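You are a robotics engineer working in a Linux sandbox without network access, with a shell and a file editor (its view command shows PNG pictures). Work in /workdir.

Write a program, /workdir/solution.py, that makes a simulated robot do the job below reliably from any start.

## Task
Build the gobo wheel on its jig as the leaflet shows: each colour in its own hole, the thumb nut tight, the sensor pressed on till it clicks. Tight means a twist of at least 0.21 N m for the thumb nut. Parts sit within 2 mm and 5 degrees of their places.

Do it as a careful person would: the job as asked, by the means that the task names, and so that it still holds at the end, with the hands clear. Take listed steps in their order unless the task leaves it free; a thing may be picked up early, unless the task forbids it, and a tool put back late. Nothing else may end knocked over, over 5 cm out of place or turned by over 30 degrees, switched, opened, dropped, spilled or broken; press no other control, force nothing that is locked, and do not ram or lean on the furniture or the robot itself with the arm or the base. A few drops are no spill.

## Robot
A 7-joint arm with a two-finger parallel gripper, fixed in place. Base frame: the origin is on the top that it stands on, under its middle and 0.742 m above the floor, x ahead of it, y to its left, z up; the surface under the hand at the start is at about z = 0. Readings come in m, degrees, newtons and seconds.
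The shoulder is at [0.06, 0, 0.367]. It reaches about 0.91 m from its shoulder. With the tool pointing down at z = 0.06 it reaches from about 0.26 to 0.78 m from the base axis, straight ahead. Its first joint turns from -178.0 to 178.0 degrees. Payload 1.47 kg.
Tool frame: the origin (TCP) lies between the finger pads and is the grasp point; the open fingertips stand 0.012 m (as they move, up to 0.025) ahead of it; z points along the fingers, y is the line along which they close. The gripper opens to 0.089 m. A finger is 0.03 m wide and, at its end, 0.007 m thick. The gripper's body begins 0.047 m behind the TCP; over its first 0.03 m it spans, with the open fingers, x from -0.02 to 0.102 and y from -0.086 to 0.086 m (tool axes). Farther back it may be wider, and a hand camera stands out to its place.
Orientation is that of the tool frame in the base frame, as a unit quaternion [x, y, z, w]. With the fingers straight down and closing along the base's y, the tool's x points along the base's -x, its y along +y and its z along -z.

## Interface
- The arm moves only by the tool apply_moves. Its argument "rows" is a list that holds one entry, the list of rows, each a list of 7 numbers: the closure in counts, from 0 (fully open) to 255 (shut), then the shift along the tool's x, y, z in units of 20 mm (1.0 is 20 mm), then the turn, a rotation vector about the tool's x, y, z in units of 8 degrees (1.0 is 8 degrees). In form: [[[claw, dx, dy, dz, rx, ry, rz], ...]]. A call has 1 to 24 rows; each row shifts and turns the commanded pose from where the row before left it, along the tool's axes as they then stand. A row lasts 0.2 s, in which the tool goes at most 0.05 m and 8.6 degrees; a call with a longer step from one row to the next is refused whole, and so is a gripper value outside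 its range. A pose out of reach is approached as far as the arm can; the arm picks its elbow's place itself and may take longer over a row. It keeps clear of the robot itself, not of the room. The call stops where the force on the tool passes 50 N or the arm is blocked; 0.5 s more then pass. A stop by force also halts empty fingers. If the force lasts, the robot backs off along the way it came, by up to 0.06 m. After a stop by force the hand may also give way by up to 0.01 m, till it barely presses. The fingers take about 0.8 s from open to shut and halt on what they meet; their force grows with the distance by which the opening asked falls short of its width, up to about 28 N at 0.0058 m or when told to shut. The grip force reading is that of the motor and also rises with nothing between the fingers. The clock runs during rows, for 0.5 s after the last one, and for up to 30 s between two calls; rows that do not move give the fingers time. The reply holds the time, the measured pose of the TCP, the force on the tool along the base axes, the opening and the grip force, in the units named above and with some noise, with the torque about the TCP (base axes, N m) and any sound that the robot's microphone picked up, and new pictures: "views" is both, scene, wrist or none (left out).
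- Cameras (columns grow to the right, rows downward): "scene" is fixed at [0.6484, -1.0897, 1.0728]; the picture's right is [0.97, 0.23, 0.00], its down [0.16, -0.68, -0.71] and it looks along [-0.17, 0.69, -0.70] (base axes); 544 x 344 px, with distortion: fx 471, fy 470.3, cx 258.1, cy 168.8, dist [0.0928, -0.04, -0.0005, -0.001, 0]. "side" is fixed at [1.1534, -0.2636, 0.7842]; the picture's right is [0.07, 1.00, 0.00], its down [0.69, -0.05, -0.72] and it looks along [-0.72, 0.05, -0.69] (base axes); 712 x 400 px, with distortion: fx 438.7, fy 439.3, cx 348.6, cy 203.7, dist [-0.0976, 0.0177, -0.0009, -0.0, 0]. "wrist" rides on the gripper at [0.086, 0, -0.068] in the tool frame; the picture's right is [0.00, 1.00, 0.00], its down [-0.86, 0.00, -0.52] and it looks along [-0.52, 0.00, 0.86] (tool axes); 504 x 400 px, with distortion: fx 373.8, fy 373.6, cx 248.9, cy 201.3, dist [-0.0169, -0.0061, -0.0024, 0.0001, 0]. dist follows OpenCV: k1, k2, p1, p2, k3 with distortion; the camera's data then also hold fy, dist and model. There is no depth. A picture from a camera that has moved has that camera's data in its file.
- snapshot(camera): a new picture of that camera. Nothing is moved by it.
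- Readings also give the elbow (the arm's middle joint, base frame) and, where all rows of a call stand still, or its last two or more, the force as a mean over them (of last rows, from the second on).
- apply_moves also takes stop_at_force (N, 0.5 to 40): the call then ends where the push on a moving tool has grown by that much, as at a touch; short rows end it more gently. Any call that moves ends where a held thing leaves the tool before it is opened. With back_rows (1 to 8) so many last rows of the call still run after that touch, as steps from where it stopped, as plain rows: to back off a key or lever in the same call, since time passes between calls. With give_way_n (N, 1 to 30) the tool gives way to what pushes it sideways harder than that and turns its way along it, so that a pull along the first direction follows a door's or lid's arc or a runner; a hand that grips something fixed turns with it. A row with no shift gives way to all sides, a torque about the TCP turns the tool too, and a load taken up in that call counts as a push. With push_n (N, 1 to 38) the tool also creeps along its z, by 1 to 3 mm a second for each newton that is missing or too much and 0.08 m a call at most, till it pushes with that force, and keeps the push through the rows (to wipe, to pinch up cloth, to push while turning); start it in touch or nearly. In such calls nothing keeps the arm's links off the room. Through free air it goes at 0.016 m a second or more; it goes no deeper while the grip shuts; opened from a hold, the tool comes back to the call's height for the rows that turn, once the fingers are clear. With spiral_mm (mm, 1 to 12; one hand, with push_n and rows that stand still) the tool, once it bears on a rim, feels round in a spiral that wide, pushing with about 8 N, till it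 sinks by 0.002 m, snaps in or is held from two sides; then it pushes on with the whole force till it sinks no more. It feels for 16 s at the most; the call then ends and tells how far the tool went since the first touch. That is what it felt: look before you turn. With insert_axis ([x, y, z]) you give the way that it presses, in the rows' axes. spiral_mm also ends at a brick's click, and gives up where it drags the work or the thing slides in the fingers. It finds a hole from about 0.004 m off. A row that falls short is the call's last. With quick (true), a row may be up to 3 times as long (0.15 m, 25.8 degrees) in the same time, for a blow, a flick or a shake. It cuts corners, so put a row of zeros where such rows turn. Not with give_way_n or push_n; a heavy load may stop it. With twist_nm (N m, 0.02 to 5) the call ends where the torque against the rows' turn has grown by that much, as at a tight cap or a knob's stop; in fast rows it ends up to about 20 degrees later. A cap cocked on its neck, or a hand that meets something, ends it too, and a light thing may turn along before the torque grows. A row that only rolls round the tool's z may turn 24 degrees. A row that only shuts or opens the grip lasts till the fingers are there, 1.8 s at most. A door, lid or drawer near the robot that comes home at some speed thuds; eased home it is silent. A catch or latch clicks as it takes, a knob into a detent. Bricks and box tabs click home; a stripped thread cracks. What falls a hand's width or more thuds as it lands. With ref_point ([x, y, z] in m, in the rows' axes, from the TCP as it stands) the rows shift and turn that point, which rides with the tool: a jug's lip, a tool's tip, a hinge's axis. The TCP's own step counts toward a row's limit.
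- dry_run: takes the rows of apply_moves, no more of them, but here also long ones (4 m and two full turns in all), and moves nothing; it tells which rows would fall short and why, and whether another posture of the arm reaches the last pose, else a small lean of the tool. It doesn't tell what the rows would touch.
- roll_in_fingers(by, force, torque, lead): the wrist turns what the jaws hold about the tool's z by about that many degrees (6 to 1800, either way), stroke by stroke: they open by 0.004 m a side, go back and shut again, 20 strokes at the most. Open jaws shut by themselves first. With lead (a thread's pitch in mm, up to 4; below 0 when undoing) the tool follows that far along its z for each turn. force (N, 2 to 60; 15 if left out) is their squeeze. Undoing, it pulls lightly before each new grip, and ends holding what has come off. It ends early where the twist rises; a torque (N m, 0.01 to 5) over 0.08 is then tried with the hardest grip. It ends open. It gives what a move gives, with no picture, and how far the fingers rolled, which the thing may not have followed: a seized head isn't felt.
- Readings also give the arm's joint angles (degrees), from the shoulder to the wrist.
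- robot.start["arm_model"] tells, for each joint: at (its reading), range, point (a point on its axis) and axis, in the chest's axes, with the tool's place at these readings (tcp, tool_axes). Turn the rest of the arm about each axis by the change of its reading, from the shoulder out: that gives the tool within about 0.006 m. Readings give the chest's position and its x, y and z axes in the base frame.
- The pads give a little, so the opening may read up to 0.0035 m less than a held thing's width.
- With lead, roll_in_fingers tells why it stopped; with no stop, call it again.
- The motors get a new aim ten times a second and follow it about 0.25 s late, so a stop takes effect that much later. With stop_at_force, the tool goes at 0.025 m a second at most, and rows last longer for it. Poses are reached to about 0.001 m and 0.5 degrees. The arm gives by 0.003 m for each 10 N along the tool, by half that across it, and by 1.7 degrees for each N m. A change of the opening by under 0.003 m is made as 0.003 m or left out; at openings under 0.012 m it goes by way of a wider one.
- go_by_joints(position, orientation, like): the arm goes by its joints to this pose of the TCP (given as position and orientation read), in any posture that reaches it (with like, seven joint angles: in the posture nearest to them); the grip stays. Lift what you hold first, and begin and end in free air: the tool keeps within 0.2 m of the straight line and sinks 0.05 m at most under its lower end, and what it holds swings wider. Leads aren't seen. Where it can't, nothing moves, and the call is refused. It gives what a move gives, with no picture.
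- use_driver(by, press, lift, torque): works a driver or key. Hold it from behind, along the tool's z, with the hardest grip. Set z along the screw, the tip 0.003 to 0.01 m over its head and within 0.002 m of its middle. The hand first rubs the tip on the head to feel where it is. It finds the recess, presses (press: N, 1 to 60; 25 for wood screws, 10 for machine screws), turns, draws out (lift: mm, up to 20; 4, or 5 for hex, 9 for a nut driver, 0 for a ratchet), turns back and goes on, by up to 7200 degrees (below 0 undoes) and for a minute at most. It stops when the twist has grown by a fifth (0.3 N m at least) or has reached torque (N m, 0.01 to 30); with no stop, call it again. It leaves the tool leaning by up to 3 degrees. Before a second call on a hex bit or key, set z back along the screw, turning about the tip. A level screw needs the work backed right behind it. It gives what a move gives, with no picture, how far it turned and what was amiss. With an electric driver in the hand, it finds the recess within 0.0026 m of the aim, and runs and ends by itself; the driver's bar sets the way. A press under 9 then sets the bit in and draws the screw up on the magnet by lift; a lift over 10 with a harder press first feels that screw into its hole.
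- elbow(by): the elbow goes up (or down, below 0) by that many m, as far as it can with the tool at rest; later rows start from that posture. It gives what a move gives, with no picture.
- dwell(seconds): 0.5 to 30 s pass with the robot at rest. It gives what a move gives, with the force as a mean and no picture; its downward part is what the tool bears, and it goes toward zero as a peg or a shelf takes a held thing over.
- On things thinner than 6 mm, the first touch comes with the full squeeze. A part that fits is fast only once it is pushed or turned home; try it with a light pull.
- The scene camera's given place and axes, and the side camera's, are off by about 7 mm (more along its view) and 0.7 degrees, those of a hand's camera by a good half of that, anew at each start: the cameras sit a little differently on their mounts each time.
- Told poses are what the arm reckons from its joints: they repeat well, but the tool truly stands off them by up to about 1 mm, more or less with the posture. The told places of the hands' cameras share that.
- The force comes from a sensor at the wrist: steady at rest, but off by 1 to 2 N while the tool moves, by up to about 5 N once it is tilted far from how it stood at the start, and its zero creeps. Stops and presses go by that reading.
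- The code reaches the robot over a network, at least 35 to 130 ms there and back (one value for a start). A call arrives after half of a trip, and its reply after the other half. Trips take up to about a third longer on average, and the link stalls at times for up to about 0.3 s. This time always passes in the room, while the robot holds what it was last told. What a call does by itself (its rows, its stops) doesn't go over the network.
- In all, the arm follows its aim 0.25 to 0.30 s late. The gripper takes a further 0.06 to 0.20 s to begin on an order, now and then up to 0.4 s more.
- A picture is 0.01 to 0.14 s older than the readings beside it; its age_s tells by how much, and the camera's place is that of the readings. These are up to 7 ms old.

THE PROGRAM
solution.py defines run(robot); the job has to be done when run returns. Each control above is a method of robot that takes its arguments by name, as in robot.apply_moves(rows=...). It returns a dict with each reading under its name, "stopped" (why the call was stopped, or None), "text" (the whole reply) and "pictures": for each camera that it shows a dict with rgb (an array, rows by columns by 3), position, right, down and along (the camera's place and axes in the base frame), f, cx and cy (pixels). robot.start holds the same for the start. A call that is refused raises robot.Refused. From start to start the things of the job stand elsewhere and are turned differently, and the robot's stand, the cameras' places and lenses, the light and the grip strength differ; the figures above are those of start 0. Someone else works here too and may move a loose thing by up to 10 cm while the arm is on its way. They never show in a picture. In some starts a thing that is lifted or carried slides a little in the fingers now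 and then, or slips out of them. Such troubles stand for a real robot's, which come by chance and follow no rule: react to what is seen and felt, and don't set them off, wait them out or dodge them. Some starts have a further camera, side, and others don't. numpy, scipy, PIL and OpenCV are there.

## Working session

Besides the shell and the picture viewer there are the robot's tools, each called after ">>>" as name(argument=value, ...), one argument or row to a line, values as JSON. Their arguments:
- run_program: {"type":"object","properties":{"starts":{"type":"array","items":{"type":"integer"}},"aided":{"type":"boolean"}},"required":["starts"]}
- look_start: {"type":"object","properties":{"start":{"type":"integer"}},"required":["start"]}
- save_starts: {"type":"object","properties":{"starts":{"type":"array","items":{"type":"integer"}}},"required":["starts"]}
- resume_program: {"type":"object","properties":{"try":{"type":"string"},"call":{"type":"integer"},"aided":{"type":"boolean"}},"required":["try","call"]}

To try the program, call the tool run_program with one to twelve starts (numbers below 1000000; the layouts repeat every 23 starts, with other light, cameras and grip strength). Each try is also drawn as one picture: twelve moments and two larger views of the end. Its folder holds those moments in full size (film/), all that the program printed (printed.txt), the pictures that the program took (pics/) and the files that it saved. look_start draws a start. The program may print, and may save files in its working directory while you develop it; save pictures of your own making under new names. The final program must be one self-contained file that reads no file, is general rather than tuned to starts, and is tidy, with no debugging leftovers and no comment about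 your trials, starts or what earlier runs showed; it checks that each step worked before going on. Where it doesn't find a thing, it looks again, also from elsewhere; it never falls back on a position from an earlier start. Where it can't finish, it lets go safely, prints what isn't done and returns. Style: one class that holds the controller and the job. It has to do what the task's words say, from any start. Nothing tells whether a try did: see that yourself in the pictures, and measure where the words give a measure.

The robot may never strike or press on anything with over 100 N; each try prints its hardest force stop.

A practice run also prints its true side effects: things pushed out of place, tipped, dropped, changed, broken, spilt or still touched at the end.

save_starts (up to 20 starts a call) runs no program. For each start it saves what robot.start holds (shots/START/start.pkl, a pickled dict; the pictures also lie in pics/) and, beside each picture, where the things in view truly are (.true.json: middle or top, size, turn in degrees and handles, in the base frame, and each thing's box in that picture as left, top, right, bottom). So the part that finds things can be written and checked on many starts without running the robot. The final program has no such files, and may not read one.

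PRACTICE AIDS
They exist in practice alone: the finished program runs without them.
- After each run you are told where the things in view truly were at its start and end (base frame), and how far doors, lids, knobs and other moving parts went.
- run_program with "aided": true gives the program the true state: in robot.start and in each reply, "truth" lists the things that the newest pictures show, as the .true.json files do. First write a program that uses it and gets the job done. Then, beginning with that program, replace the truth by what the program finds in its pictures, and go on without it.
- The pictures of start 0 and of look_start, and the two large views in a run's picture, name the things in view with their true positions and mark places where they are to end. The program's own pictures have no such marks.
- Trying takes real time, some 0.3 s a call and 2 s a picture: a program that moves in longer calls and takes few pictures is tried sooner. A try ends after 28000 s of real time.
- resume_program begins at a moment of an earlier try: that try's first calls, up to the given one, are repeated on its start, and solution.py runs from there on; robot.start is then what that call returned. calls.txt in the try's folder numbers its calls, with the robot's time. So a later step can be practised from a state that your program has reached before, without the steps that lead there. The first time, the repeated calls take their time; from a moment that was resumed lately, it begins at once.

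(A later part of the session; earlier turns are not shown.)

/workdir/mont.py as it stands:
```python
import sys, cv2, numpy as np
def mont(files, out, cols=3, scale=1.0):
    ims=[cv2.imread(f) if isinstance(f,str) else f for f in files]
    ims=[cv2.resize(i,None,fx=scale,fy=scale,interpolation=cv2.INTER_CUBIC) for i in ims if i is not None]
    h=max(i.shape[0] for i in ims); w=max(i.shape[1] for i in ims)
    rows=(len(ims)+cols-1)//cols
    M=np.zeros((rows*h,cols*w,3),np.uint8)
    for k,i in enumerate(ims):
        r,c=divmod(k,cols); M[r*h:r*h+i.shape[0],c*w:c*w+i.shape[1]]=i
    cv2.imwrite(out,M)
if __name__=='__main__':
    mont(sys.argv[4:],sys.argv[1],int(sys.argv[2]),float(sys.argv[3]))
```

View /workdir/v/scenes.png

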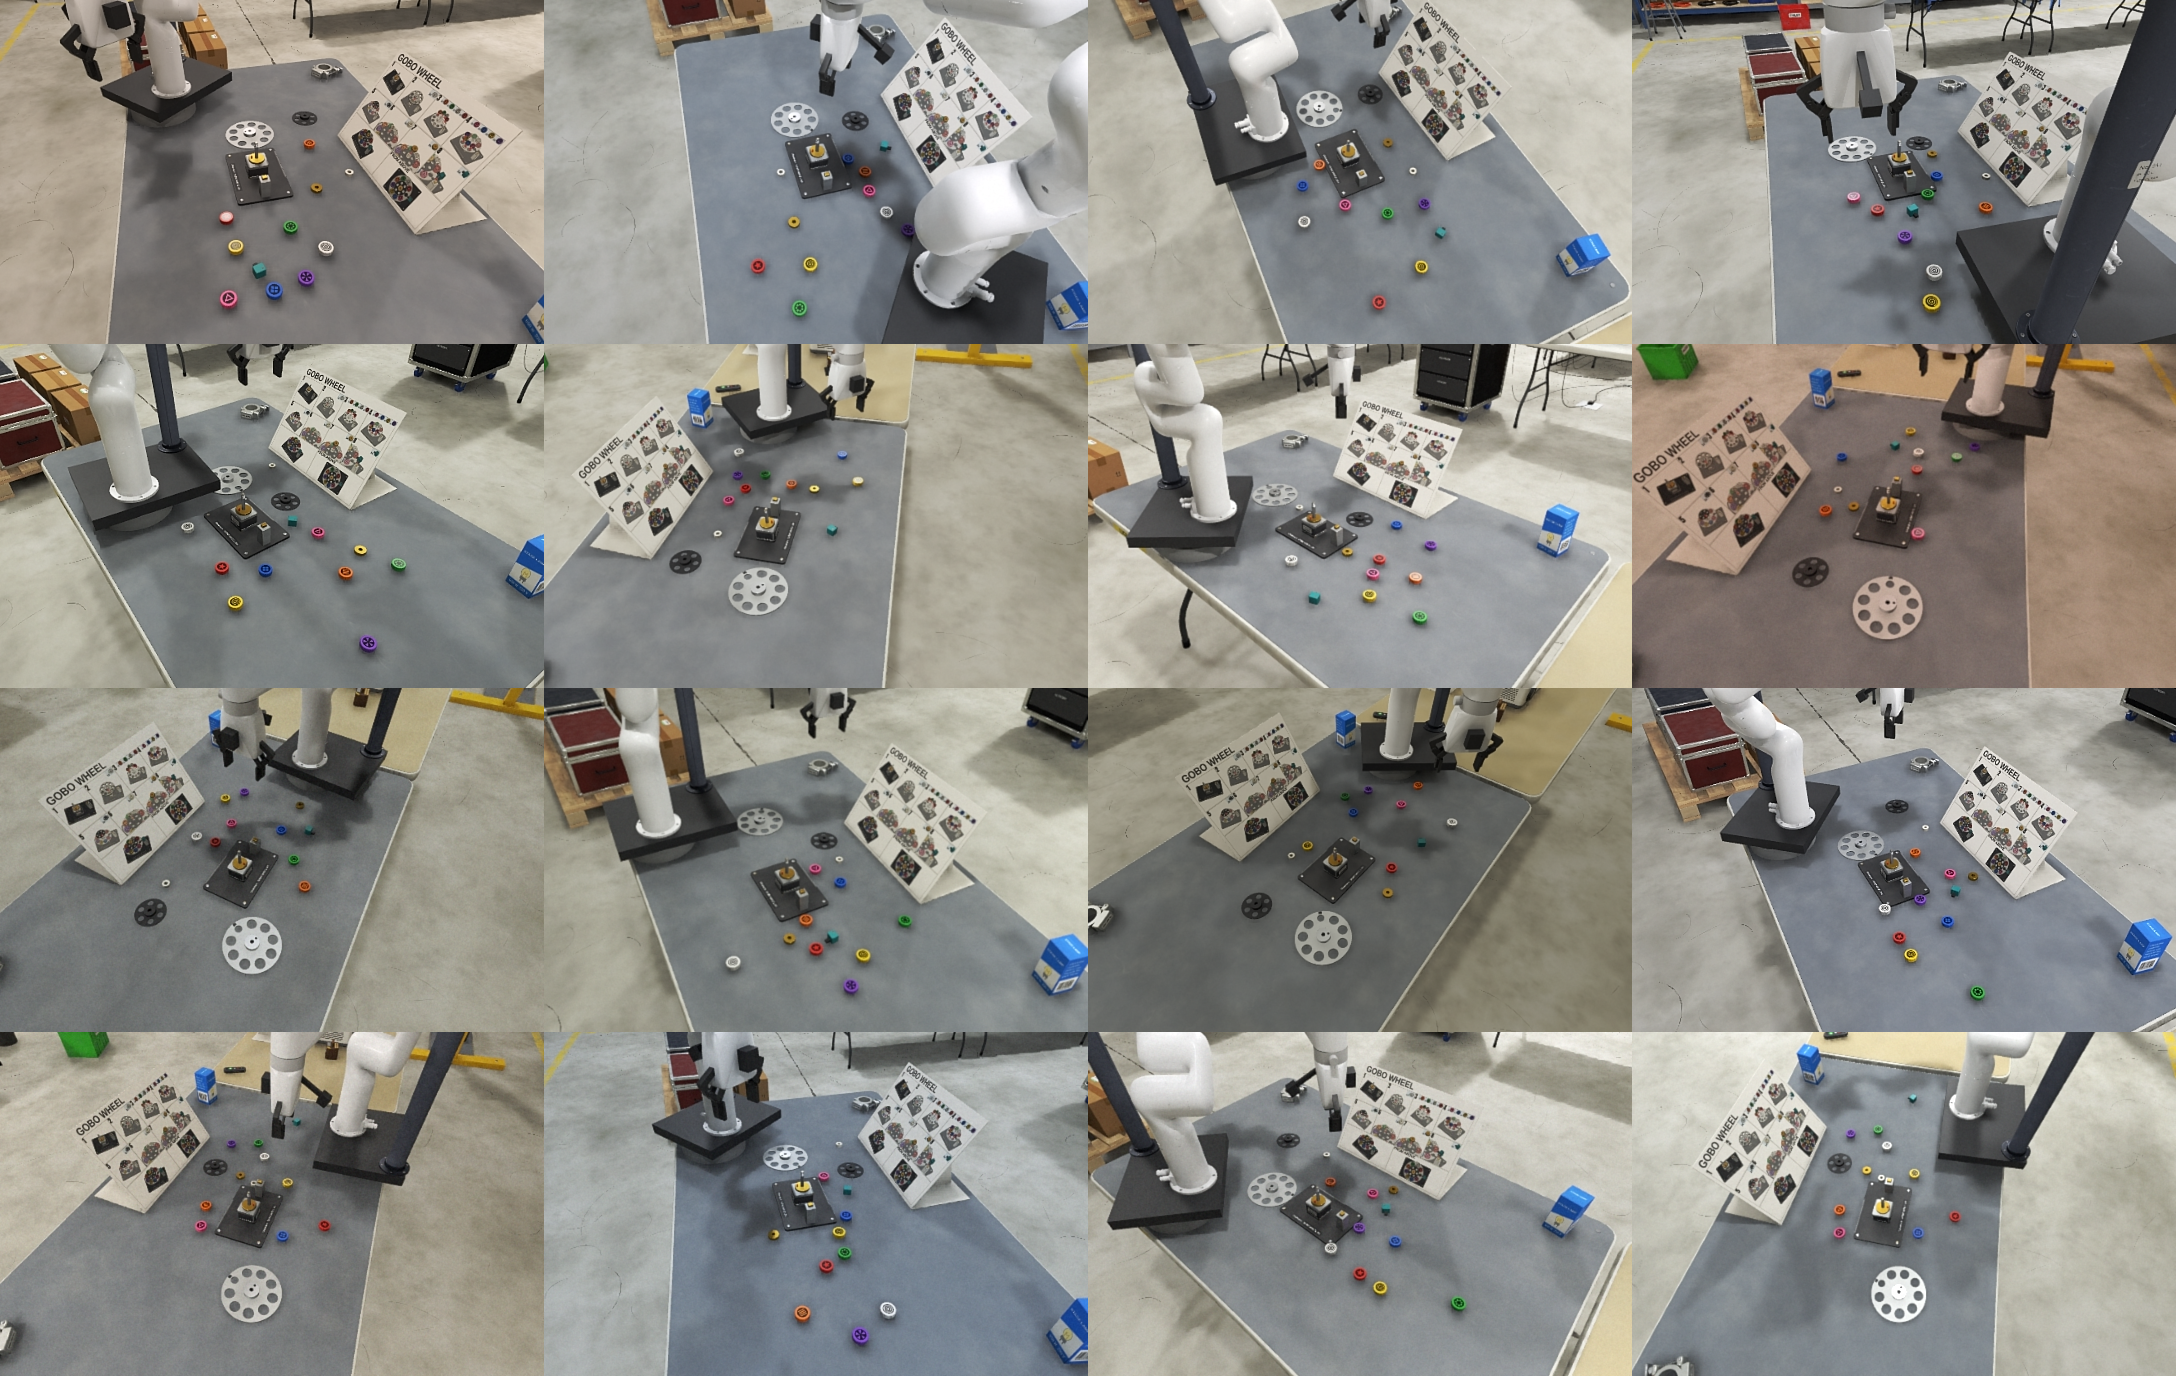

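```bash
cd /workdir; python3 - <<'E'
import json,pickle,numpy as np
from scipy.spatial.transform import Rotation as R
for s in list(range(26))+[46,47]:
    d=pickle.load(open(f'shots/{s}/start.pkl','rb'))
    t={}
    for c in ['scene','side','wrist']:
        try:
            for x in json.load(open(f'shots/{s}/pics/000_{c}.true.json'))['things']: t[x['name']]=x
        except FileNotFoundError: pass
    M=R.from_quat(d['orientation']).as_matrix()
    print(s,list(d['pictures']),d['position'],np.round(M[:,0],2),np.round(M[:,2],2),len(t),[k for k in t if 'gobo' not in k and k not in('retaining disc','nylon collar','thumb nut','index sensor')])
    rs=[(np.hypot(*x['centre'][:2]),np.degrees(np.arctan2(x['centre'][1],x['centre'][0]))) for k,x in t.items() if k!='leaflet']
    rs=np.array(rs)
    print('    r',rs[:,0].min().round(3),rs[:,0].max().round(3),'az',rs[:,1].min().round(),rs[:,1].max().round(),'carr',t['gobo carrier']['centre'],t['gobo carrier']['size'],t['gobo carrier']['foot_top_z'], t.get('leaflet',{}).get('centre'),t.get('leaflet',{}).get('yaw'), [ (k,x['tilt']) for k,x in t.items() if x['tilt']>0])
E
```

```text
0 ['scene', 'wrist', 'side'] [0.4613, 0.0381, 0.3195] [-1.  0.  0.] [ 0.  0. -1.] 14 ['leaflet']
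    r 0.27 0.84 az -36.0 40.0 carr [0.268, 0.029, 0.008] [0.155, 0.155, 0.016] [0.0, 0.016] [0.716, 0.114, 0.133] -49.0 []
1 ['scene', 'wrist', 'side'] [0.0928, 0.43, 0.3518] [-1.  0.  0.] [ 0.  0. -1.] 13 []
    r 0.285 0.687 az -22.0 81.0 carr [0.2, 0.657, 0.008] [0.155, 0.155, 0.016] [0.0, 0.016] None None []
2 ['scene', 'wrist', 'side'] [0.412, 0.1307, 0.3252] [-1.  0.  0.] [ 0.  0. -1.] 14 ['leaflet']
    r 0.265 0.854 az -30.0 37.0 carr [0.248, 0.094, 0.008] [0.155, 0.155, 0.016] [0.0, 0.016] [0.609, 0.301, 0.133] -40.0 []
3 ['scene', 'wrist', 'side'] [0.4347, -0.1578, 0.383] [-1.  0.  0.] [ 0.  0. -1.] 14 ['leaflet']
    r 0.201 0.762 az -88.0 27.0 carr [0.503, 0.261, 0.008] [0.155, 0.155, 0.016] [0.0, 0.016] [0.634, -0.263, 0.133] -131.0 []
4 ['scene', 'wrist', 'side'] [0.4443, -0.1302, 0.374] [-1.  0.  0.] [ 0.  0. -1.] 13 []
    r 0.327 0.813 az -43.0 50.0 carr [0.21, 0.251, 0.008] [0.155, 0.155, 0.016] [0.0, 0.016] None None []
5 ['scene', 'wrist', 'side'] [0.3967, -0.3109, 0.3018] [-1. -0.  0.] [-0. -0. -1.] 14 ['leaflet']
    r 0.193 0.797 az -67.0 18.0 carr [0.581, -0.465, 0.008] [0.155, 0.155, 0.016] [0.0, 0.016] [0.094, -0.497, 0.133] 134.0 []
6 ['scene', 'wrist', 'side'] [0.3912, 0.2469, 0.3549] [-1.  0.  0.] [ 0.  0. -1.] 14 ['leaflet']
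    r 0.297 0.686 az -49.0 58.0 carr [0.158, 0.252, 0.008] [0.155, 0.155, 0.016] [0.0, 0.016] [0.669, 0.249, 0.133] -51.0 []
7 ['scene', 'wrist', 'side'] [0.4603, 0.0477, 0.3755] [-1.  0.  0.] [ 0.  0. -1.] 13 []
    r 0.327 0.844 az 8.0 84.0 carr [0.044, 0.388, 0.008] [0.155, 0.155, 0.016] [0.0, 0.016] None None []
8 ['scene', 'wrist', 'side'] [0.4429, -0.135, 0.3201] [-1.  0.  0.] [ 0.  0. -1.] 13 []
    r 0.332 0.688 az -1.0 87.0 carr [0.018, 0.332, 0.008] [0.155, 0.155, 0.016] [0.0, 0.016] None None []
9 ['scene', 'wrist', 'side'] [0.4556, 0.0801, 0.2858] [-1.  0.  0.] [ 0.  0. -1.] 14 ['leaflet']
    r 0.162 0.784 az -35.0 38.0 carr [0.653, 0.315, 0.008] [0.155, 0.155, 0.016] [0.0, 0.016] [0.683, -0.216, 0.133] -144.0 []
10 ['scene', 'wrist', 'side'] [0.339, -0.2959, 0.3322] [-1.  0.  0.] [ 0.  0. -1.] 13 []
    r 0.265 0.885 az -37.0 21.0 carr [0.248, 0.094, 0.008] [0.155, 0.155, 0.016] [0.0, 0.016] None None []
11 ['scene', 'wrist', 'side'] [0.4933, -0.1935, 0.2916] [-1.  0. -0.] [ 0.  0. -1.] 14 ['leaflet']
    r 0.298 0.816 az -61.0 18.0 carr [0.784, -0.018, 0.008] [0.155, 0.155, 0.016] [0.0, 0.016] [0.639, -0.518, 0.133] -177.0 []
12 ['scene', 'wrist', 'side'] [0.3127, -0.3276, 0.3715] [-1.  0.  0.] [ 0.  0. -1.] 13 []
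    r 0.341 0.819 az -34.0 29.0 carr [0.337, 0.055, 0.008] [0.155, 0.155, 0.016] [0.0, 0.016] None None []
13 ['scene', 'wrist', 'side'] [0.4099, -0.2148, 0.3702] [-1.  0.  0.] [ 0.  0. -1.] 13 []
    r 0.203 0.706 az -54.0 27.0 carr [0.593, -0.384, 0.008] [0.155, 0.155, 0.016] [0.0, 0.016] None None []
14 ['scene', 'wrist', 'side'] [0.3748, -0.0273, 0.3956] [-1. -0.  0.] [ 0. -0. -1.] 14 ['leaflet']
    r 0.214 0.635 az -78.0 18.0 carr [0.251, 0.082, 0.008] [0.155, 0.155, 0.016] [0.0, 0.016] [0.624, -0.039, 0.133] -83.0 [('orange gobo', 2)]
15 ['scene', 'wrist', 'side'] [0.1355, 0.4004, 0.3628] [-1.  0.  0.] [ 0.  0. -1.] 13 []
    r 0.291 0.76 az 1.0 80.0 carr [0.672, 0.356, 0.008] [0.155, 0.155, 0.016] [0.0, 0.016] None None []
16 ['scene', 'wrist', 'side'] [0.1522, 0.3388, 0.3768] [-1.  0.  0.] [ 0.  0. -1.] 14 ['leaflet']
    r 0.202 0.751 az 10.0 86.0 carr [0.02, 0.295, 0.008] [0.155, 0.155, 0.016] [0.0, 0.016] [0.126, 0.614, 0.133] 3.0 []
17 ['scene', 'wrist', 'side'] [0.4609, 0.0429, 0.2962] [-1.  0.  0.] [ 0.  0. -1.] 13 []
    r 0.203 0.8 az -56.0 26.0 carr [0.712, -0.364, 0.008] [0.155, 0.155, 0.016] [0.0, 0.016] None None []
18 ['scene', 'wrist', 'side'] [0.4248, 0.1716, 0.3453] [-1.  0.  0.] [ 0.  0. -1.] 14 ['leaflet']
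    r 0.309 0.697 az -37.0 53.0 carr [0.199, 0.267, 0.008] [0.155, 0.155, 0.016] [0.0, 0.016] [0.615, 0.318, 0.133] -45.0 []
19 ['scene', 'wrist', 'side'] [0.4572, -0.0666, 0.3731] [-1. -0.  0.] [-0.  0. -1.] 13 []
    r 0.173 0.864 az -56.0 1.0 carr [0.843, -0.059, 0.008] [0.155, 0.155, 0.016] [0.0, 0.016] None None []
20 ['scene', 'wrist', 'side'] [0.4634, 0.0098, 0.3176] [-1. -0.  0.] [ 0. -0. -1.] 14 ['leaflet']
    r 0.205 0.809 az -31.0 26.0 carr [0.723, 0.21, 0.008] [0.155, 0.155, 0.016] [0.0, 0.016] [0.588, -0.326, 0.133] -175.0 []
21 ['scene', 'wrist', 'side'] [0.1503, 0.5073, 0.3454] [-1.  0.  0.] [ 0.  0. -1.] 14 ['leaflet']
    r 0.328 0.803 az 4.0 84.0 carr [0.037, 0.326, 0.008] [0.155, 0.155, 0.016] [0.0, 0.016] [0.38, 0.674, 0.133] 0.0 []
22 ['scene', 'wrist', 'side'] [0.4535, 0.0925, 0.3241] [-1.  0.  0.] [ 0.  0. -1.] 13 []
    r 0.179 0.817 az -42.0 29.0 carr [0.777, -0.254, 0.008] [0.155, 0.155, 0.016] [0.0, 0.016] None None []
23 ['scene', 'wrist', 'side'] [0.3602, 0.1201, 0.3948] [-1.  0.  0.] [ 0.  0. -1.] 13 []
    r 0.27 0.84 az -36.0 40.0 carr [0.268, 0.029, 0.008] [0.155, 0.155, 0.016] [0.0, 0.016] None None []
24 ['scene', 'wrist', 'side'] [0.2183, 0.3321, 0.3017] [-1. -0. -0.] [ 0.  0. -1.] 13 []
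    r 0.285 0.687 az -22.0 81.0 carr [0.2, 0.657, 0.008] [0.155, 0.155, 0.016] [0.0, 0.016] None None []
25 ['scene', 'wrist', 'side'] [0.3941, -0.2435, 0.3731] [-1. -0.  0.] [ 0. -0. -1.] 13 []
    r 0.265 0.854 az -30.0 37.0 carr [0.248, 0.094, 0.008] [0.155, 0.155, 0.016] [0.0, 0.016] None None []
46 ['scene', 'wrist', 'side'] [0.4601, -0.0529, 0.3129] [-1.  0.  0.] [ 0.  0. -1.] 14 ['leaflet']
    r 0.27 0.84 az -36.0 40.0 carr [0.268, 0.029, 0.008] [0.155, 0.155, 0.016] [0.0, 0.016] [0.716, 0.114, 0.133] -49.0 []
47 ['scene', 'wrist', 'side'] [0.4793, -0.0226, 0.3804] [-1.  0.  0.] [ 0.  0. -1.] 14 ['lamp box']
    r 0.285 0.694 az -22.0 81.0 carr [0.2, 0.657, 0.008] [0.155, 0.155, 0.016] [0.0, 0.016] None None []
```

```bash
cd /workdir; cat > dev.py <<'E'
import json,pickle,numpy as np
from scipy.spatial.transform import Rotation as R
def truth(s):
    t={}
    for c in ['scene','side','wrist']:
        try:
            for x in json.load(open(f'shots/{s}/pics/000_{c}.true.json'))['things']: t[x['name']]=x
        except FileNotFoundError: pass
    return t
def start(s): return pickle.load(open(f'shots/{s}/start.pkl','rb'))
E
python3 - <<'E'
from dev import *
for s in list(range(26))+[46,47]:
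    d=start(s); t=truth(s)
    print(s,d['chest position'],d['arm_model']['point'][0],d['joint angles'])
    rs=sorted([(round(float(np.hypot(x['centre'][0]-.06,x['centre'][1])),3),k.replace(' gobo',''),x['centre'][:2]) for k,x in t.items() if k not in('leaflet','lamp box')])
    print('    near',[r for r in rs if r[0]<.25],'\n    far',[r for r in rs if r[0]>.68])
import collections
S=collections.defaultdict(set)
for s in range(23):
    for k,x in truth(s).items(): S[k].add(tuple(x['size']))
print(S)
E
```

```text
0 [0.0001, -0.0002, 0.3668] [0.06, 0.0, 0.0] [86.4, -41.2, -67.5, 128.4, -39.2, 74.4, -142.3]
    near [(0.21, 'gobo carrier', [0.268, 0.029])] 
    far [(0.791, 'green', [0.706, -0.456])]
1 [0.0, -0.0001, 0.3669] [0.06, 0.0, 0.0] [80.3, -8.2, 5.1, 121.8, 0.8, 66.4, -95.0]
    near [(0.231, 'index sensor', [0.265, -0.106])] 
    far []
2 [0.0002, -0.0, 0.3667] [0.06, 0.0, 0.0] [74.9, -27.9, -48.2, 134.6, -22.3, 66.5, -140.5]
    near [(0.21, 'gobo carrier', [0.248, 0.094])] 
    far [(0.704, 'orange', [0.655, -0.376]), (0.784, 'white', [0.8, -0.259]), (0.799, 'purple', [0.78, -0.347])]
3 [-0.0001, 0.0001, 0.3671] [0.06, 0.0, 0.0] [-51.0, -15.4, 25.2, 122.0, 6.8, 72.1, 151.3]
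    near [(0.141, 'blue', [0.201, -0.001]), (0.207, 'purple', [0.265, 0.032]), (0.215, 'yellow', [0.008, -0.209]), (0.246, 'thumb nut', [0.271, -0.126])] 
    far [(0.703, 'nylon collar', [0.76, 0.06])]
4 [0.0001, 0.0001, 0.3671] [0.06, 0.0, 0.0] [-103.8, -46.1, 63.3, 120.5, 40.2, 85.8, 126.7]
    near [] 
    far [(0.76, 'white', [0.721, -0.375])]
5 [-0.0001, 0.0001, 0.3669] [0.06, 0.0, 0.0] [-43.7, -0.5, 0.9, 121.8, -0.1, 58.8, 137.3]
    near [(0.135, 'white', [0.189, -0.04]), (0.218, 'thumb nut', [0.092, -0.216]), (0.226, 'yellow', [0.268, 0.088]), (0.229, 'purple', [0.241, -0.14])] 
    far [(0.698, 'gobo carrier', [0.581, -0.465]), (0.764, 'retaining disc', [0.458, -0.652])]
6 [0.0, -0.0001, 0.3672] [0.06, 0.0, 0.0] [38.6, -11.8, -1.8, 124.8, -0.4, 66.9, -142.9]
    near [] 
    far []
7 [-0.0, 0.0, 0.367] [0.06, 0.0, 0.0] [90.3, -45.0, -62.5, 121.0, -39.0, 85.1, -139.5]
    near [] 
    far [(0.683, 'white', [0.665, 0.317]), (0.709, 'orange', [0.762, 0.102]), (0.717, 'green', [0.729, 0.258]), (0.768, 'thumb nut', [0.721, 0.392]), (0.785, 'purple', [0.832, 0.144])]
8 [-0.0001, 0.0001, 0.3669] [0.06, 0.0, 0.0] [-106.7, -50.8, 68.7, 126.7, 46.9, 81.2, 122.4]
    near [] 
    far []
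9 [-0.0, -0.0001, 0.367] [0.06, 0.0, 0.0] [88.7, -32.3, -69.9, 132.6, -33.9, 64.1, -141.6]
    near [(0.104, 'white', [0.159, 0.032])] 
    far [(0.725, 'retaining disc', [0.77, 0.147])]
10 [-0.0001, 0.0, 0.367] [0.06, 0.0, 0.0] [-50.8, -12.1, 3.8, 128.9, 0.9, 63.2, 132.5]
    near [(0.21, 'gobo carrier', [0.248, 0.094])] 
    far [(0.683, 'red', [0.707, -0.219]), (0.763, 'blue', [0.719, -0.385]), (0.828, 'pink', [0.84, -0.279])]
11 [0.0, 0.0001, 0.3669] [0.06, 0.0, 0.0] [-15.3, 2.9, -9.0, 119.6, 0.7, 57.3, 155.5]
    near [] 
    far [(0.694, 'orange', [0.65, -0.365]), (0.724, 'gobo carrier', [0.784, -0.018]), (0.762, 'retaining disc', [0.746, -0.331])]
12 [0.0001, 0.0001, 0.3671] [0.06, 0.0, 0.0] [-56.7, -12.2, 4.0, 122.4, 0.9, 69.7, 126.9]
    near [] 
    far [(0.696, 'index sensor', [0.664, -0.346]), (0.728, 'white', [0.756, -0.215]), (0.743, 'pink', [0.66, -0.438]), (0.758, 'blue', [0.722, -0.37]), (0.763, 'purple', [0.759, -0.307])]
13 [-0.0001, 0.0, 0.3669] [0.06, 0.0, 0.0] [-54.4, -13.7, 20.8, 123.2, 5.1, 69.7, 144.1]
    near [(0.163, 'purple', [0.151, -0.135]), (0.225, 'white', [0.216, -0.162])] 
    far []
14 [0.0001, -0.0002, 0.367] [0.06, 0.0, 0.0] [-75.1, -55.4, 45.7, 132.0, 36.0, 92.6, 136.9]
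    near [(0.178, 'orange', [0.173, -0.137]), (0.193, 'blue', [0.1, -0.189]), (0.208, 'gobo carrier', [0.251, 0.082])] 
    far []
15 [0.0001, 0.0001, 0.367] [0.06, 0.0, 0.0] [72.5, -13.2, 6.2, 124.8, 1.5, 68.3, -102.0]
    near [(0.236, 'orange', [0.285, 0.07])] 
    far [(0.708, 'gobo carrier', [0.672, 0.356])]
16 [-0.0001, 0.0001, 0.3671] [0.06, 0.0, 0.0] [67.6, -24.8, 6.1, 132.5, 2.7, 72.2, -107.7]
    near [(0.151, 'white', [0.181, 0.09])] 
    far [(0.695, 'purple', [0.703, 0.265]), (0.703, 'green', [0.574, 0.48])]
17 [-0.0, -0.0, 0.3669] [0.06, 0.0, 0.0] [85.3, -36.7, -69.5, 131.2, -37.1, 68.2, -144.0]
    near [(0.177, 'white', [0.113, -0.169])] 
    far [(0.681, 'retaining disc', [0.522, -0.5]), (0.747, 'gobo carrier', [0.712, -0.364])]
18 [0.0, 0.0001, 0.367] [0.06, 0.0, 0.0] [71.3, -18.3, -41.7, 127.6, -13.1, 66.9, -143.7]
    near [] 
    far []
19 [-0.0001, 0.0002, 0.3672] [0.06, 0.0, 0.0] [-96.6, -49.7, 63.1, 120.7, 42.8, 88.3, 133.5]
    near [(0.113, 'purple', [0.173, 0.004]), (0.197, 'green', [0.253, -0.04])] 
    far [(0.785, 'gobo carrier', [0.843, -0.059]), (0.807, 'retaining disc', [0.821, -0.268])]
20 [0.0001, 0.0, 0.367] [0.06, 0.0, 0.0] [89.0, 62.0, -112.4, 126.3, 54.7, 89.5, 137.1]
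    near [(0.148, 'thumb nut', [0.199, 0.051]), (0.248, 'purple', [0.255, -0.154])] 
    far [(0.695, 'gobo carrier', [0.723, 0.21]), (0.749, 'retaining disc', [0.805, -0.079])]
21 [0.0, -0.0001, 0.3669] [0.06, 0.0, 0.0] [75.0, 8.0, 5.2, 104.2, -0.8, 67.8, -99.5]
    near [] 
    far [(0.705, 'yellow', [0.68, 0.336]), (0.732, 'purple', [0.743, 0.264]), (0.756, 'green', [0.631, 0.496])]
22 [-0.0001, -0.0, 0.3671] [0.06, 0.0, 0.0] [91.8, -37.6, -66.3, 128.0, -35.8, 72.8, -137.3]
    near [(0.13, 'orange', [0.157, 0.087]), (0.162, 'purple', [0.181, -0.107]), (0.203, 'pink', [0.263, 0.011])] 
    far [(0.761, 'gobo carrier', [0.777, -0.254]), (0.766, 'retaining disc', [0.679, -0.452])]
23 [0.0001, 0.0001, 0.367] [0.06, 0.0, 0.0] [63.0, -37.1, -31.2, 133.2, -18.5, 80.1, -139.5]
    near [(0.21, 'gobo carrier', [0.268, 0.029])] 
    far [(0.791, 'green', [0.706, -0.456])]
24 [0.0002, -0.0001, 0.3671] [0.06, 0.0, 0.0] [56.9, -18.1, 7.2, 139.5, 2.6, 58.5, -117.8]
    near [(0.231, 'index sensor', [0.265, -0.106])] 
    far []
25 [-0.0, 0.0001, 0.3669] [0.06, 0.0, 0.0] [-43.8, -12.4, 7.0, 122.4, 1.6, 69.9, 142.4]
    near [(0.21, 'gobo carrier', [0.248, 0.094])] 
    far [(0.703, 'orange', [0.655, -0.375]), (0.784, 'white', [0.8, -0.259]), (0.799, 'purple', [0.78, -0.347])]
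46 [0.0002, 0.0001, 0.367] [0.06, 0.0, 0.0] [-94.7, -51.7, 69.1, 127.9, 48.0, 80.7, 133.6]
    near [(0.21, 'gobo carrier', [0.268, 0.029])] 
    far [(0.791, 'green', [0.706, -0.456])]
47 [0.0001, 0.0, 0.367] [0.06, 0.0, 0.0] [82.2, -40.8, -65.5, 117.5, -36.8, 83.7, -152.0]
    near [(0.231, 'index sensor', [0.265, -0.106])] 
    far []
defaultdict(<class 'set'>, {'gobo carrier': {(0.155, 0.155, 0.016)}, 'red gobo': {(0.032, 0.032, 0.018)}, 'white gobo': {(0.032, 0.032, 0.018)}, 'green gobo': {(0.032, 0.032, 0.018)}, 'orange gobo': {(0.032, 0.032, 0.018)}, 'purple gobo': {(0.032, 0.032, 0.018)}, 'yellow gobo': {(0.032, 0.032, 0.018)}, 'blue gobo': {(0.032, 0.032, 0.018)}, 'pink gobo': {(0.032, 0.032, 0.018)}, 'retaining disc': {(0.086, 0.086, 0.013)}, 'nylon collar': {(0.021, 0.021, 0.01)}, 'thumb nut': {(0.029, 0.029, 0.013)}, 'index sensor': {(0.032, 0.024, 0.022)}, 'leaflet': {(0.42, 0.193, 0.265)}})
```

```bash
cd /workdir; cat > kin.py <<'E'
import numpy as np, pickle
from scipy.spatial.transform import Rotation as Rot
class Kin:
    def __init__(s, st):
        m=st['arm_model']; s.at=np.array(m['at']); s.rng=np.array(m['range'])
        s.pt=np.array(m['point'])+np.array(st['chest position']); s.ax=np.array(m['axis']); s.ax/=np.linalg.norm(s.ax,axis=1)[:,None]
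        s.tcp=np.array(m['tcp'])+np.array(st['chest position']); s.R=np.array(m['tool_axes']).T
    def fk(s,q):
        R=np.eye(3); t=np.zeros(3); P=[];A=[]
        for i in range(7):
            P.append(R@s.pt[i]+t); A.append(R@s.ax[i])
            r=Rot.from_rotvec(s.ax[i]*np.radians(q[i]-s.at[i])).as_matrix()
            t=t+R@(s.pt[i]-r@s.pt[i]); R=R@r
        return R@s.tcp+t,R@s.R,np.array(P),np.array(A)
E
python3 - <<'E'
from dev import *
from kin import *
np.set_printoptions(precision=4,suppress=True)
k=Kin(start(0))
for s in [0,1,20]:
    d=start(s); p,Rm,P,A=k.fk(d['joint angles']); print(p,d['position'],P[3],d['elbow'])
p,Rm,P,A=k.fk(np.zeros(7)); print(p,Rm,P,A,sep='\n')
for q4 in [-3,0,10,20,45,90,135,160,181]:
    p,Rm,P,A=k.fk([0,0,0,q4,0,0,0]); print(q4,np.linalg.norm(P[5]-P[1]),P[5])
E
```

```text
[0.4612 0.038  0.3191] [0.4613, 0.0381, 0.3195] [ 0.0974 -0.1807  0.6006] [0.0969, -0.181, 0.601]
[0.0925 0.4296 0.3512] [0.0928, 0.43, 0.3518] [0.0571 0.0105 0.6643] [0.0571, 0.0099, 0.6651]
[0.4634 0.0095 0.3179] [0.4634, 0.0098, 0.3176] [0.113  0.2483 0.522 ] [0.1127, 0.248, 0.522]
[-0.0408 -0.0001  1.249 ]
[[-1.     -0.      0.0001]
 [ 0.     -1.      0.0001]
 [ 0.0001  0.0001  1.    ]]
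[[ 0.0601 -0.0002  0.3668]
 [ 0.0601 -0.0002  0.3668]
 [ 0.0601 -0.0002  0.6598]
 [ 0.1127 -0.0001  0.6598]
 [ 0.0352 -0.0001  1.0023]
 [ 0.0352 -0.0001  1.0023]
 [-0.0408 -0.0001  1.0992]]
[[ 0.      0.      1.    ]
 [-0.      1.      0.    ]
 [ 0.0001  0.      1.    ]
 [-0.0001  1.     -0.    ]
 [ 0.      0.      1.    ]
 [ 0.0001  1.      0.    ]
 [ 0.0001  0.0001  1.    ]]
-3 0.6323964384813172 [ 0.0174 -0.0002  0.9978]
0 0.6359619117474835 [ 0.0352 -0.0001  1.0023]
10 0.6447103167508833 [ 0.0959 -0.0001  1.0105]
20 0.6485862380918982 [ 0.157  -0.0001  1.0081]
45 0.636855045282934 [ 0.3001 -0.0001  0.9567]
90 0.5415337846623134 [ 0.4551 -0.0001  0.7372]
135 0.36506134623726555 [ 0.4095 -0.0001  0.4724]
160 0.24244214380371268 [ 0.3025 -0.0002  0.3645]
181 0.13396226139925538 [ 0.1841 -0.0002  0.3161]
```

```bash
cd /workdir; cat > lib0.py <<'E'
import numpy as np, cv2, pickle
from scipy.spatial.transform import Rotation as Rot
np.set_printoptions(precision=4,suppress=True)
CAM_P=np.array([0.086,0,-0.068])
def unit(v):
    v=np.asarray(v,float); return v/np.linalg.norm(v)
def down(yaw,tilt=0.0):
    """tool x points along base direction yaw+180; tilt>0 leans fingers towards direction yaw"""
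    R0=np.array([[-1,0,0],[0,1,0],[0,0,-1.]])
    return Rot.from_euler('z',yaw,degrees=True).as_matrix()@Rot.from_euler('y',-tilt,degrees=True).as_matrix()@R0
class Arm:
    def __init__(s,robot):
        s.robot=robot; s.claw=0; s.take(robot.start); s.log=[]
    def take(s,r):
        s.r=r; s.p=np.array(r['position']); s.R=Rot.from_quat(r['orientation']).as_matrix(); return r
    def rows(s,p,R,step=0.045,turn=8.0):
        rv=Rot.from_matrix(s.R.T@R).as_rotvec()
        n=max(1,int(np.ceil(np.linalg.norm(p-s.p)/step)),int(np.ceil(np.degrees(np.linalg.norm(rv))/turn)))
        out=[]
        for i in range(n):
            Ri=s.R@Rot.from_rotvec(rv*i/n).as_matrix()
            out.append([s.claw,*(Ri.T@(p-s.p)/n/0.02).tolist(),*(np.degrees(rv)/n/8).tolist()])
        return out
    def move(s,p,R=None,step=0.045,turn=8.0,**k):
        R=s.R if R is None else R; p=np.array(p,float)
        rows=s.rows(p,R,step,turn)
        for i in range(0,len(rows),24):
            r=s.take(s.robot.apply_moves(rows=[rows[i:i+24]],**k))
            if r['stopped']: print('STOPPED',r['stopped']); break
        e=s.p-p
        print('move',p,'err',e*1000,'rot',np.degrees(Rot.from_matrix(s.R.T@R).magnitude()).round(2),'q',r['joint angles'],'F',r['contact_force'])
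        return r
    def grip(s,c,n=1):
        s.claw=c
        r=s.take(s.robot.apply_moves(rows=[[[c,0,0,0,0,0,0]]*n])); print('grip',c,r['opening'],r['gripper_force']); return r
    def snap(s,name,cam='wrist'):
        r=s.robot.snapshot(camera=cam)
        pic=r['pictures'][cam]
        d=dict(pic=pic,p=s.p,R=s.R,truth=r.get('truth'),opening=s.r['opening'],keys=list(r))
        pickle.dump(d,open(name+'.pkl','wb')); cv2.imwrite(name+'.png',pic['rgb'][...,::-1]); return r
    def cam_pose(s,target,dist,yaw,pitch):
        """camera looks at target, pitch = angle of view from straight down towards yaw"""
        R=down(yaw,pitch-31.1)
        along=R@np.array([-0.5168,0,0.8562])
        return np.array(target)-along*dist-R@CAM_P,R
E
cat lib0.py > solution.py; cat >> solution.py <<'E'
def run(robot):
    a=Arm(robot)
    print(robot.start.keys())
    T={t['name']:t for t in robot.start['truth']} if isinstance(robot.start['truth'],list) else robot.start['truth']
    print(T['leaflet'])
    L=T['leaflet']; yaw=L['yaw']; c=np.array(L['centre'])
    ex=np.array([np.cos(np.radians(yaw)),np.sin(np.radians(yaw)),0]); ey=np.array([-ex[1],ex[0],0])
    up=unit(ey*0.14+np.array([0,0,0.265]))
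    c=c-ey*0.02
    a.move(*a.cam_pose(c,0.42,yaw+90,55)); r=a.snap('leaf_all'); print(r['text'])
    k=0
    for v in (0.08,0.0,-0.08):
        for u in (-0.14,-0.047,0.047,0.14)[::1 if k%8==0 else -1]:
            a.move(*a.cam_pose(c+ex*u+up*v,0.18,yaw+90,55)); a.snap('leaf_%02d'%k); k+=1
E
```

```text
(no output)
```

>>> run_program(
  starts=[0],
  aided=true,
)

```text
start 0: the program ran to its end; ended at 18 s after 26 calls; force stops 0; side effects: none; picture: runs/003_start0/film.png
truly, at the start (base frame, m): gobo carrier middle [0.268, 0.029, 0.008], turned -31.0 degrees; red gobo middle [0.485, -0.337, 0.009], turned -42.0 degrees; white gobo middle [0.421, -0.245, 0.009], turned 4.0 degrees; green gobo middle [0.706, -0.456, 0.009], turned 45.0 degrees; orange gobo middle [0.456, 0.021, 0.009], turned 86.0 degrees; purple gobo middle [0.513, -0.185, 0.009], turned 138.0 degrees; yellow gobo middle [0.528, -0.386, 0.009], turned 161.0 degrees; blue gobo middle [0.603, -0.249, 0.009], turned 101.0 degrees; pink gobo middle [0.581, -0.054, 0.009], turned 133.0 degrees; retaining disc middle [0.334, 0.28, 0.007], turned -65.0 degrees; nylon collar middle [0.462, 0.169, 0.005], turned 64.0 degrees; thumb nut middle [0.652, -0.044, 0.007], turned 11.0 degrees; index sensor middle [0.606, -0.127, 0.011], turned 77.0 degrees; leaflet middle [0.716, 0.114, 0.133], turned -49.0 degrees
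truly, at the end (base frame, m): gobo carrier middle [0.268, 0.029, 0.008], turned -31.0 degrees; red gobo middle [0.485, -0.337, 0.009], turned -42.0 degrees; white gobo middle [0.421, -0.245, 0.009], turned 4.0 degrees; green gobo middle [0.706, -0.456, 0.009], turned 45.0 degrees; orange gobo middle [0.456, 0.021, 0.009], turned 86.0 degrees; purple gobo middle [0.513, -0.185, 0.009], turned 138.0 degrees; yellow gobo middle [0.528, -0.386, 0.009], turned 161.0 degrees; blue gobo middle [0.603, -0.249, 0.009], turned 101.0 degrees; pink gobo middle [0.581, -0.054, 0.009], turned 133.0 degrees; retaining disc middle [0.334, 0.28, 0.007], turned -65.0 degrees; nylon collar middle [0.462, 0.169, 0.005], turned 64.0 degrees; thumb nut middle [0.652, -0.044, 0.007], turned 11.0 degrees; index sensor middle [0.606, -0.127, 0.011], turned 77.0 degrees; leaflet middle [0.716, 0.114, 0.133], turned -49.0 degrees
dict_keys(['stopped', 'text', 'time_s', 'position', 'orientation', 'contact_force', 'moment', 'opening', 'gripper_force', 'joint angles', 'elbow', 'chest position', 'chest axes', 'truth', 'pictures', 'arm_model'])
{'name': 'leaflet', 'centre': [0.716, 0.114, 0.133], 'size': [0.42, 0.193, 0.265], 'yaw': -49.0, 'tilt': 0, 'foot_top_z': [0.0, 0.265]}
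move [ 0.5213 -0.0552  0.3465] err [-3.7156  5.6366 -1.6039] rot 2.78 q [103.6, -109.8, -49.5, 125.2, -85.7, 111.4, -175.5] F [-0.2, -0.3, 0.5]
taken
move [0.6061 0.204  0.2796] err [ 0.2169 -0.0525 -0.5216] rot 0.6 q [132.6, -94.6, -71.0, 112.5, -96.4, 87.8, -157.4] F [-0.6, 0.0, 0.4]
move [0.6671 0.1338 0.2796] err [ 0.0034  0.4355 -0.5216] rot 0.29 q [130.5, -95.8, -70.2, 102.5, -95.8, 86.7, -170.1] F [-0.4, 0.0, 0.3]
move [0.7288 0.0628 0.2796] err [-35.0661  40.9782  -0.3216] rot 0.26 q [129.1, -90.3, -74.4, 96.6, -90.5, 81.5, -175.2] F [-0.4, 0.1, 0.1]
move [ 0.7898 -0.0074  0.2796] err [-94.9796 109.6662  -0.6216] rot 0.26 q [128.8, -89.0, -75.5, 96.3, -89.2, 80.1, -175.5] F [-0.4, 0.3, 0.2]
move [ 0.7616 -0.0319  0.2089] err [-66.7763 133.3829  69.6138] rot 0.4 q [129.1, -90.6, -74.3, 96.3, -90.7, 81.5, -175.6] F [-0.4, 0.1, 0.0]
move [0.7006 0.0383 0.2089] err [-6.0629 61.1949 67.4138] rot 0.64 q [128.3, -88.9, -76.0, 96.7, -89.3, 79.6, -175.1] F [-0.3, -0.1, 0.4]
move [0.6389 0.1092 0.2089] err [-0.1933 -0.5478  0.2138] rot 0.15 q [119.4, -94.1, -82.3, 112.4, -95.2, 75.0, -169.1] F [-0.5, 0.0, 0.0]
move [0.5779 0.1794 0.2089] err [ 0.2202 -0.2358 -0.1862] rot 0.41 q [121.6, -92.7, -82.8, 122.7, -98.0, 75.9, -156.5] F [-0.5, 0.2, 0.1]
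move [0.5497 0.1549 0.1382] err [-0.7766 -0.5191 -0.1507] rot 0.15 q [113.2, -93.4, -93.7, 130.0, -104.6, 67.3, -155.6] F [-0.3, 0.2, 0.4]
move [0.6107 0.0847 0.1382] err [ 0.1099  1.0689 -0.5507] rot 0.31 q [111.8, -94.4, -92.8, 118.8, -99.1, 66.1, -169.5] F [-0.1, 0.1, -0.1]
move [0.6724 0.0138 0.1382] err [-31.9596  36.9116  -0.3507] rot 0.23 q [112.9, -86.3, -97.1, 112.2, -90.9, 58.4, -175.4] F [-0.4, 0.0, 0.8]
move [ 0.7334 -0.0564  0.1382] err [-91.3731 105.3996   0.7493] rot 0.28 q [112.9, -86.4, -96.9, 111.9, -90.7, 58.5, -175.8] F [-0.6, 0.0, 0.4]
```

```bash
cd /workdir; ls runs/003_start0 runs/003_start0/*/ | head -80; cat runs/003_start0/calls.txt | head -5; cd runs/003_start0; python3 ../../mont.py ../../v/a.png 3 1.3 leaf_all.png leaf_00.png leaf_01.png leaf_06.png leaf_07.png leaf_09.png
```

```text
runs/003_start0:
calls.txt
film
film.png
leaf_00.pkl
leaf_00.png
leaf_01.pkl
leaf_01.png
leaf_02.pkl
leaf_02.png
leaf_03.pkl
leaf_03.png
leaf_04.pkl
leaf_04.png
leaf_05.pkl
leaf_05.png
leaf_06.pkl
leaf_06.png
leaf_07.pkl
leaf_07.png
leaf_08.pkl
leaf_08.png
leaf_09.pkl
leaf_09.png
leaf_10.pkl
leaf_10.png
leaf_11.pkl
leaf_11.png
leaf_all.pkl
leaf_all.png
pics
printed.txt
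solution.py

runs/003_start0/film/:
00_0s.png
01_0s.png
02_6s.png
03_6s.png
04_6s.png
05_11s.png
06_11s.png
07_16s.png
08_16s.png
09_16s.png
10_18s.png
11_18s.png

runs/003_start0/pics/:
000_scene.json
000_scene.png
000_side.json
000_side.png
000_wrist.json
000_wrist.png
002_wrist.json
002_wrist.png
004_wrist.json
004_wrist.png
007_wrist.json
007_wrist.png
009_wrist.json
009_wrist.png
011_wrist.json
011_wrist.png
013_wrist.json
013_wrist.png
015_wrist.json
015_wrist.png
018_wrist.json
018_wrist.png
020_wrist.json
020_wrist.png
022_wrist.json
022_wrist.png
024_wrist.json
024_wrist.png
027_wrist.json
027_wrist.png
029_wrist.json
1 2.0 s apply_moves
2 2.1 s snapshot
3 4.2 s apply_moves
4 4.3 s snapshot
5 5.6 s apply_moves
```

View /workdir/v/a.png

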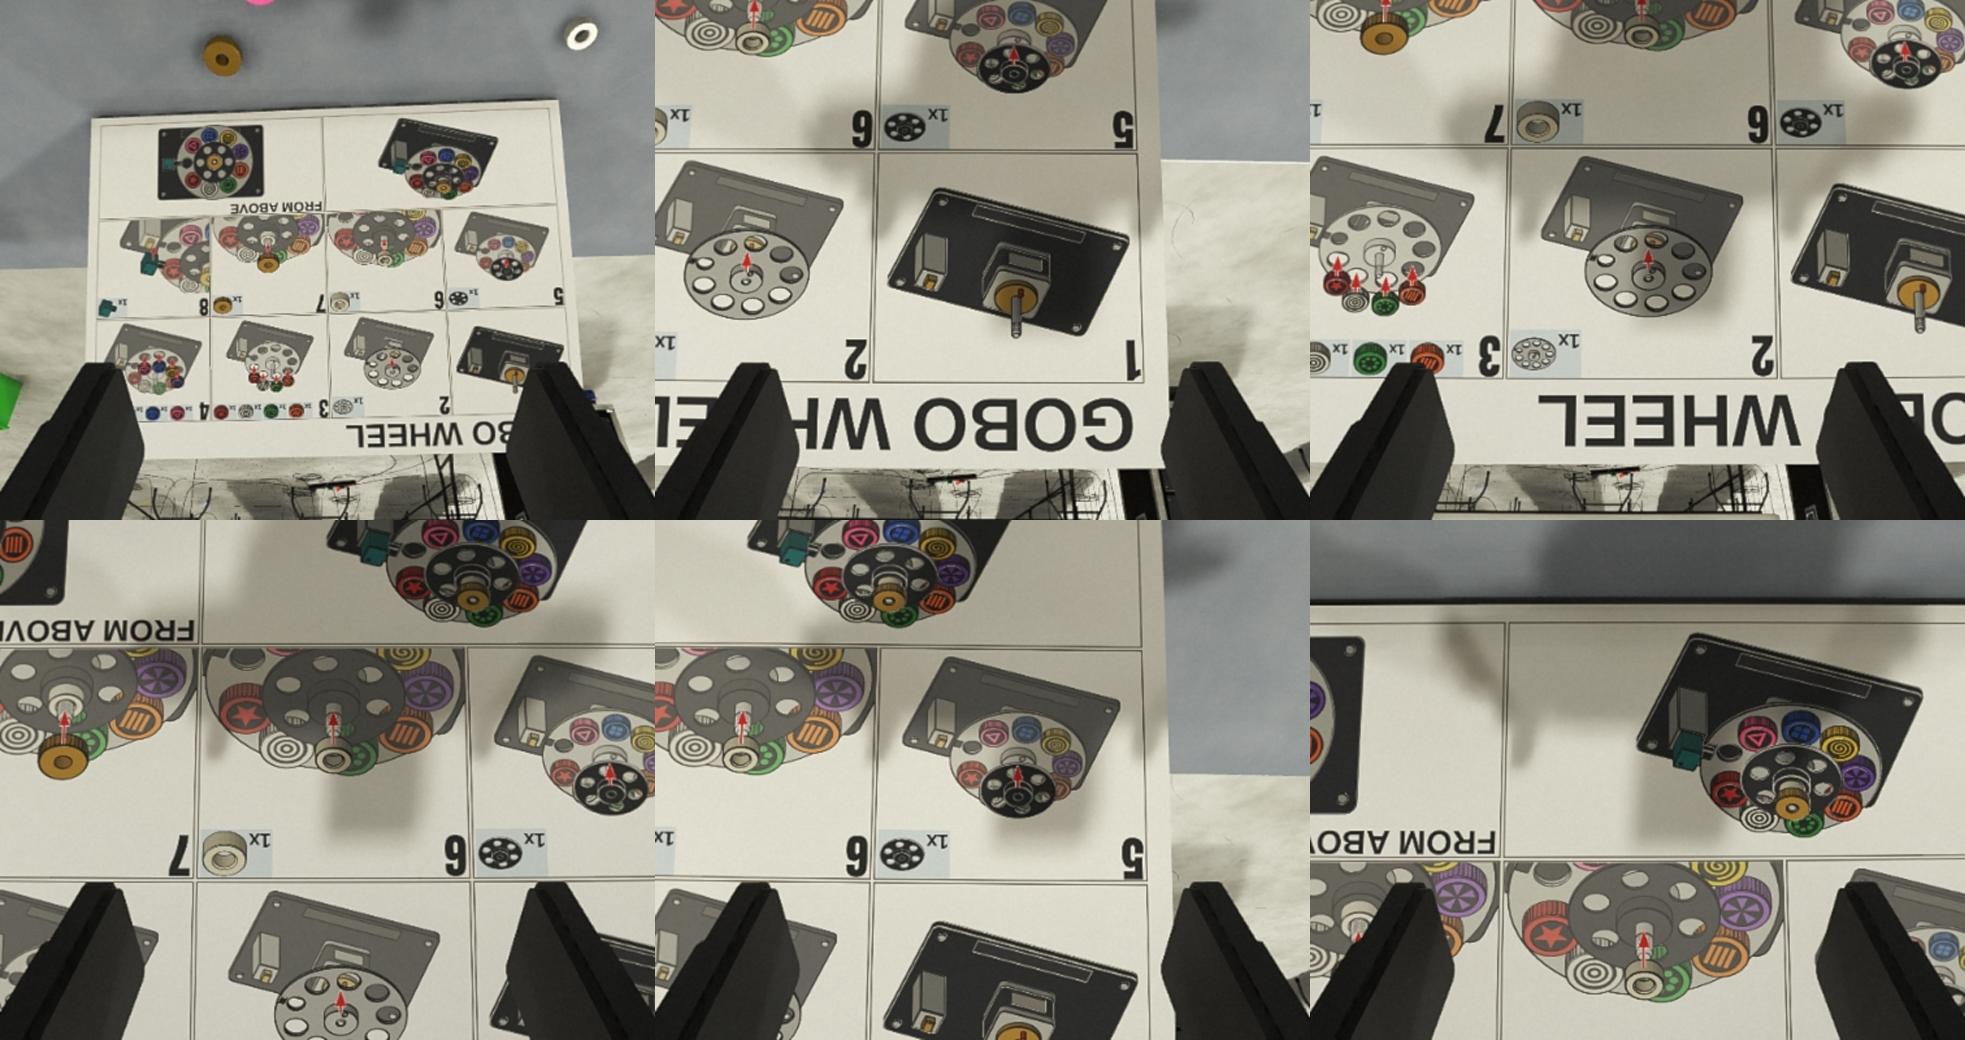

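```bash
cd /workdir; cat >> dev.py <<'E'
import cv2
def proj(pic,P):
    P=np.asarray(P,float); d=P-pic['position']
    z=d@pic['along']; x=d@pic['right']/z; y=d@pic['down']/z
    k1,k2,p1,p2,k3=pic.get('dist',np.zeros(5)); r2=x*x+y*y; g=1+k1*r2+k2*r2*r2+k3*r2**3
    return np.stack([pic['f']*(x*g+2*p1*x*y+p2*(r2+2*x*x))+pic['cx'],pic.get('fy',pic['f'])*(y*g+p1*(r2+2*y*y)+2*p2*x*y)+pic['cy']],-1)
def warp(pic,o,ex,ey,us,vs):
    U,V=np.meshgrid(us,vs); P=np.array(o)+U[...,None]*np.array(ex)+V[...,None]*np.array(ey)
    m=proj(pic,P).astype(np.float32)
    return cv2.remap(pic['rgb'],m[...,0],m[...,1],cv2.INTER_CUBIC)
E
python3 - <<'E'
from dev import *
from mont import mont
ims=[]
for s in [0,2,3,6,14,16,18,20,21,46,9,11]:
    d=start(s); L=truth(s)['leaflet']; yaw=np.radians(L['yaw']); c=np.array(L['centre'])
    ex=np.array([np.cos(yaw),np.sin(yaw),0]); ey=np.array([-ex[1],ex[0],0]); up=ey*np.cos(np.radians(60))+np.array([0,0,np.sin(np.radians(60))])
    o=c-ey*0.0965; o[2]=0.003
    im=warp(d['pictures']['wrist'],o,ex,up,np.arange(-.22,.22,.0009),np.arange(.31,-.01,-.0009))
    ims.append(im[...,::-1].copy())
mont(ims,'v/a.png',4,1)
E
```

```text
(no output)
```

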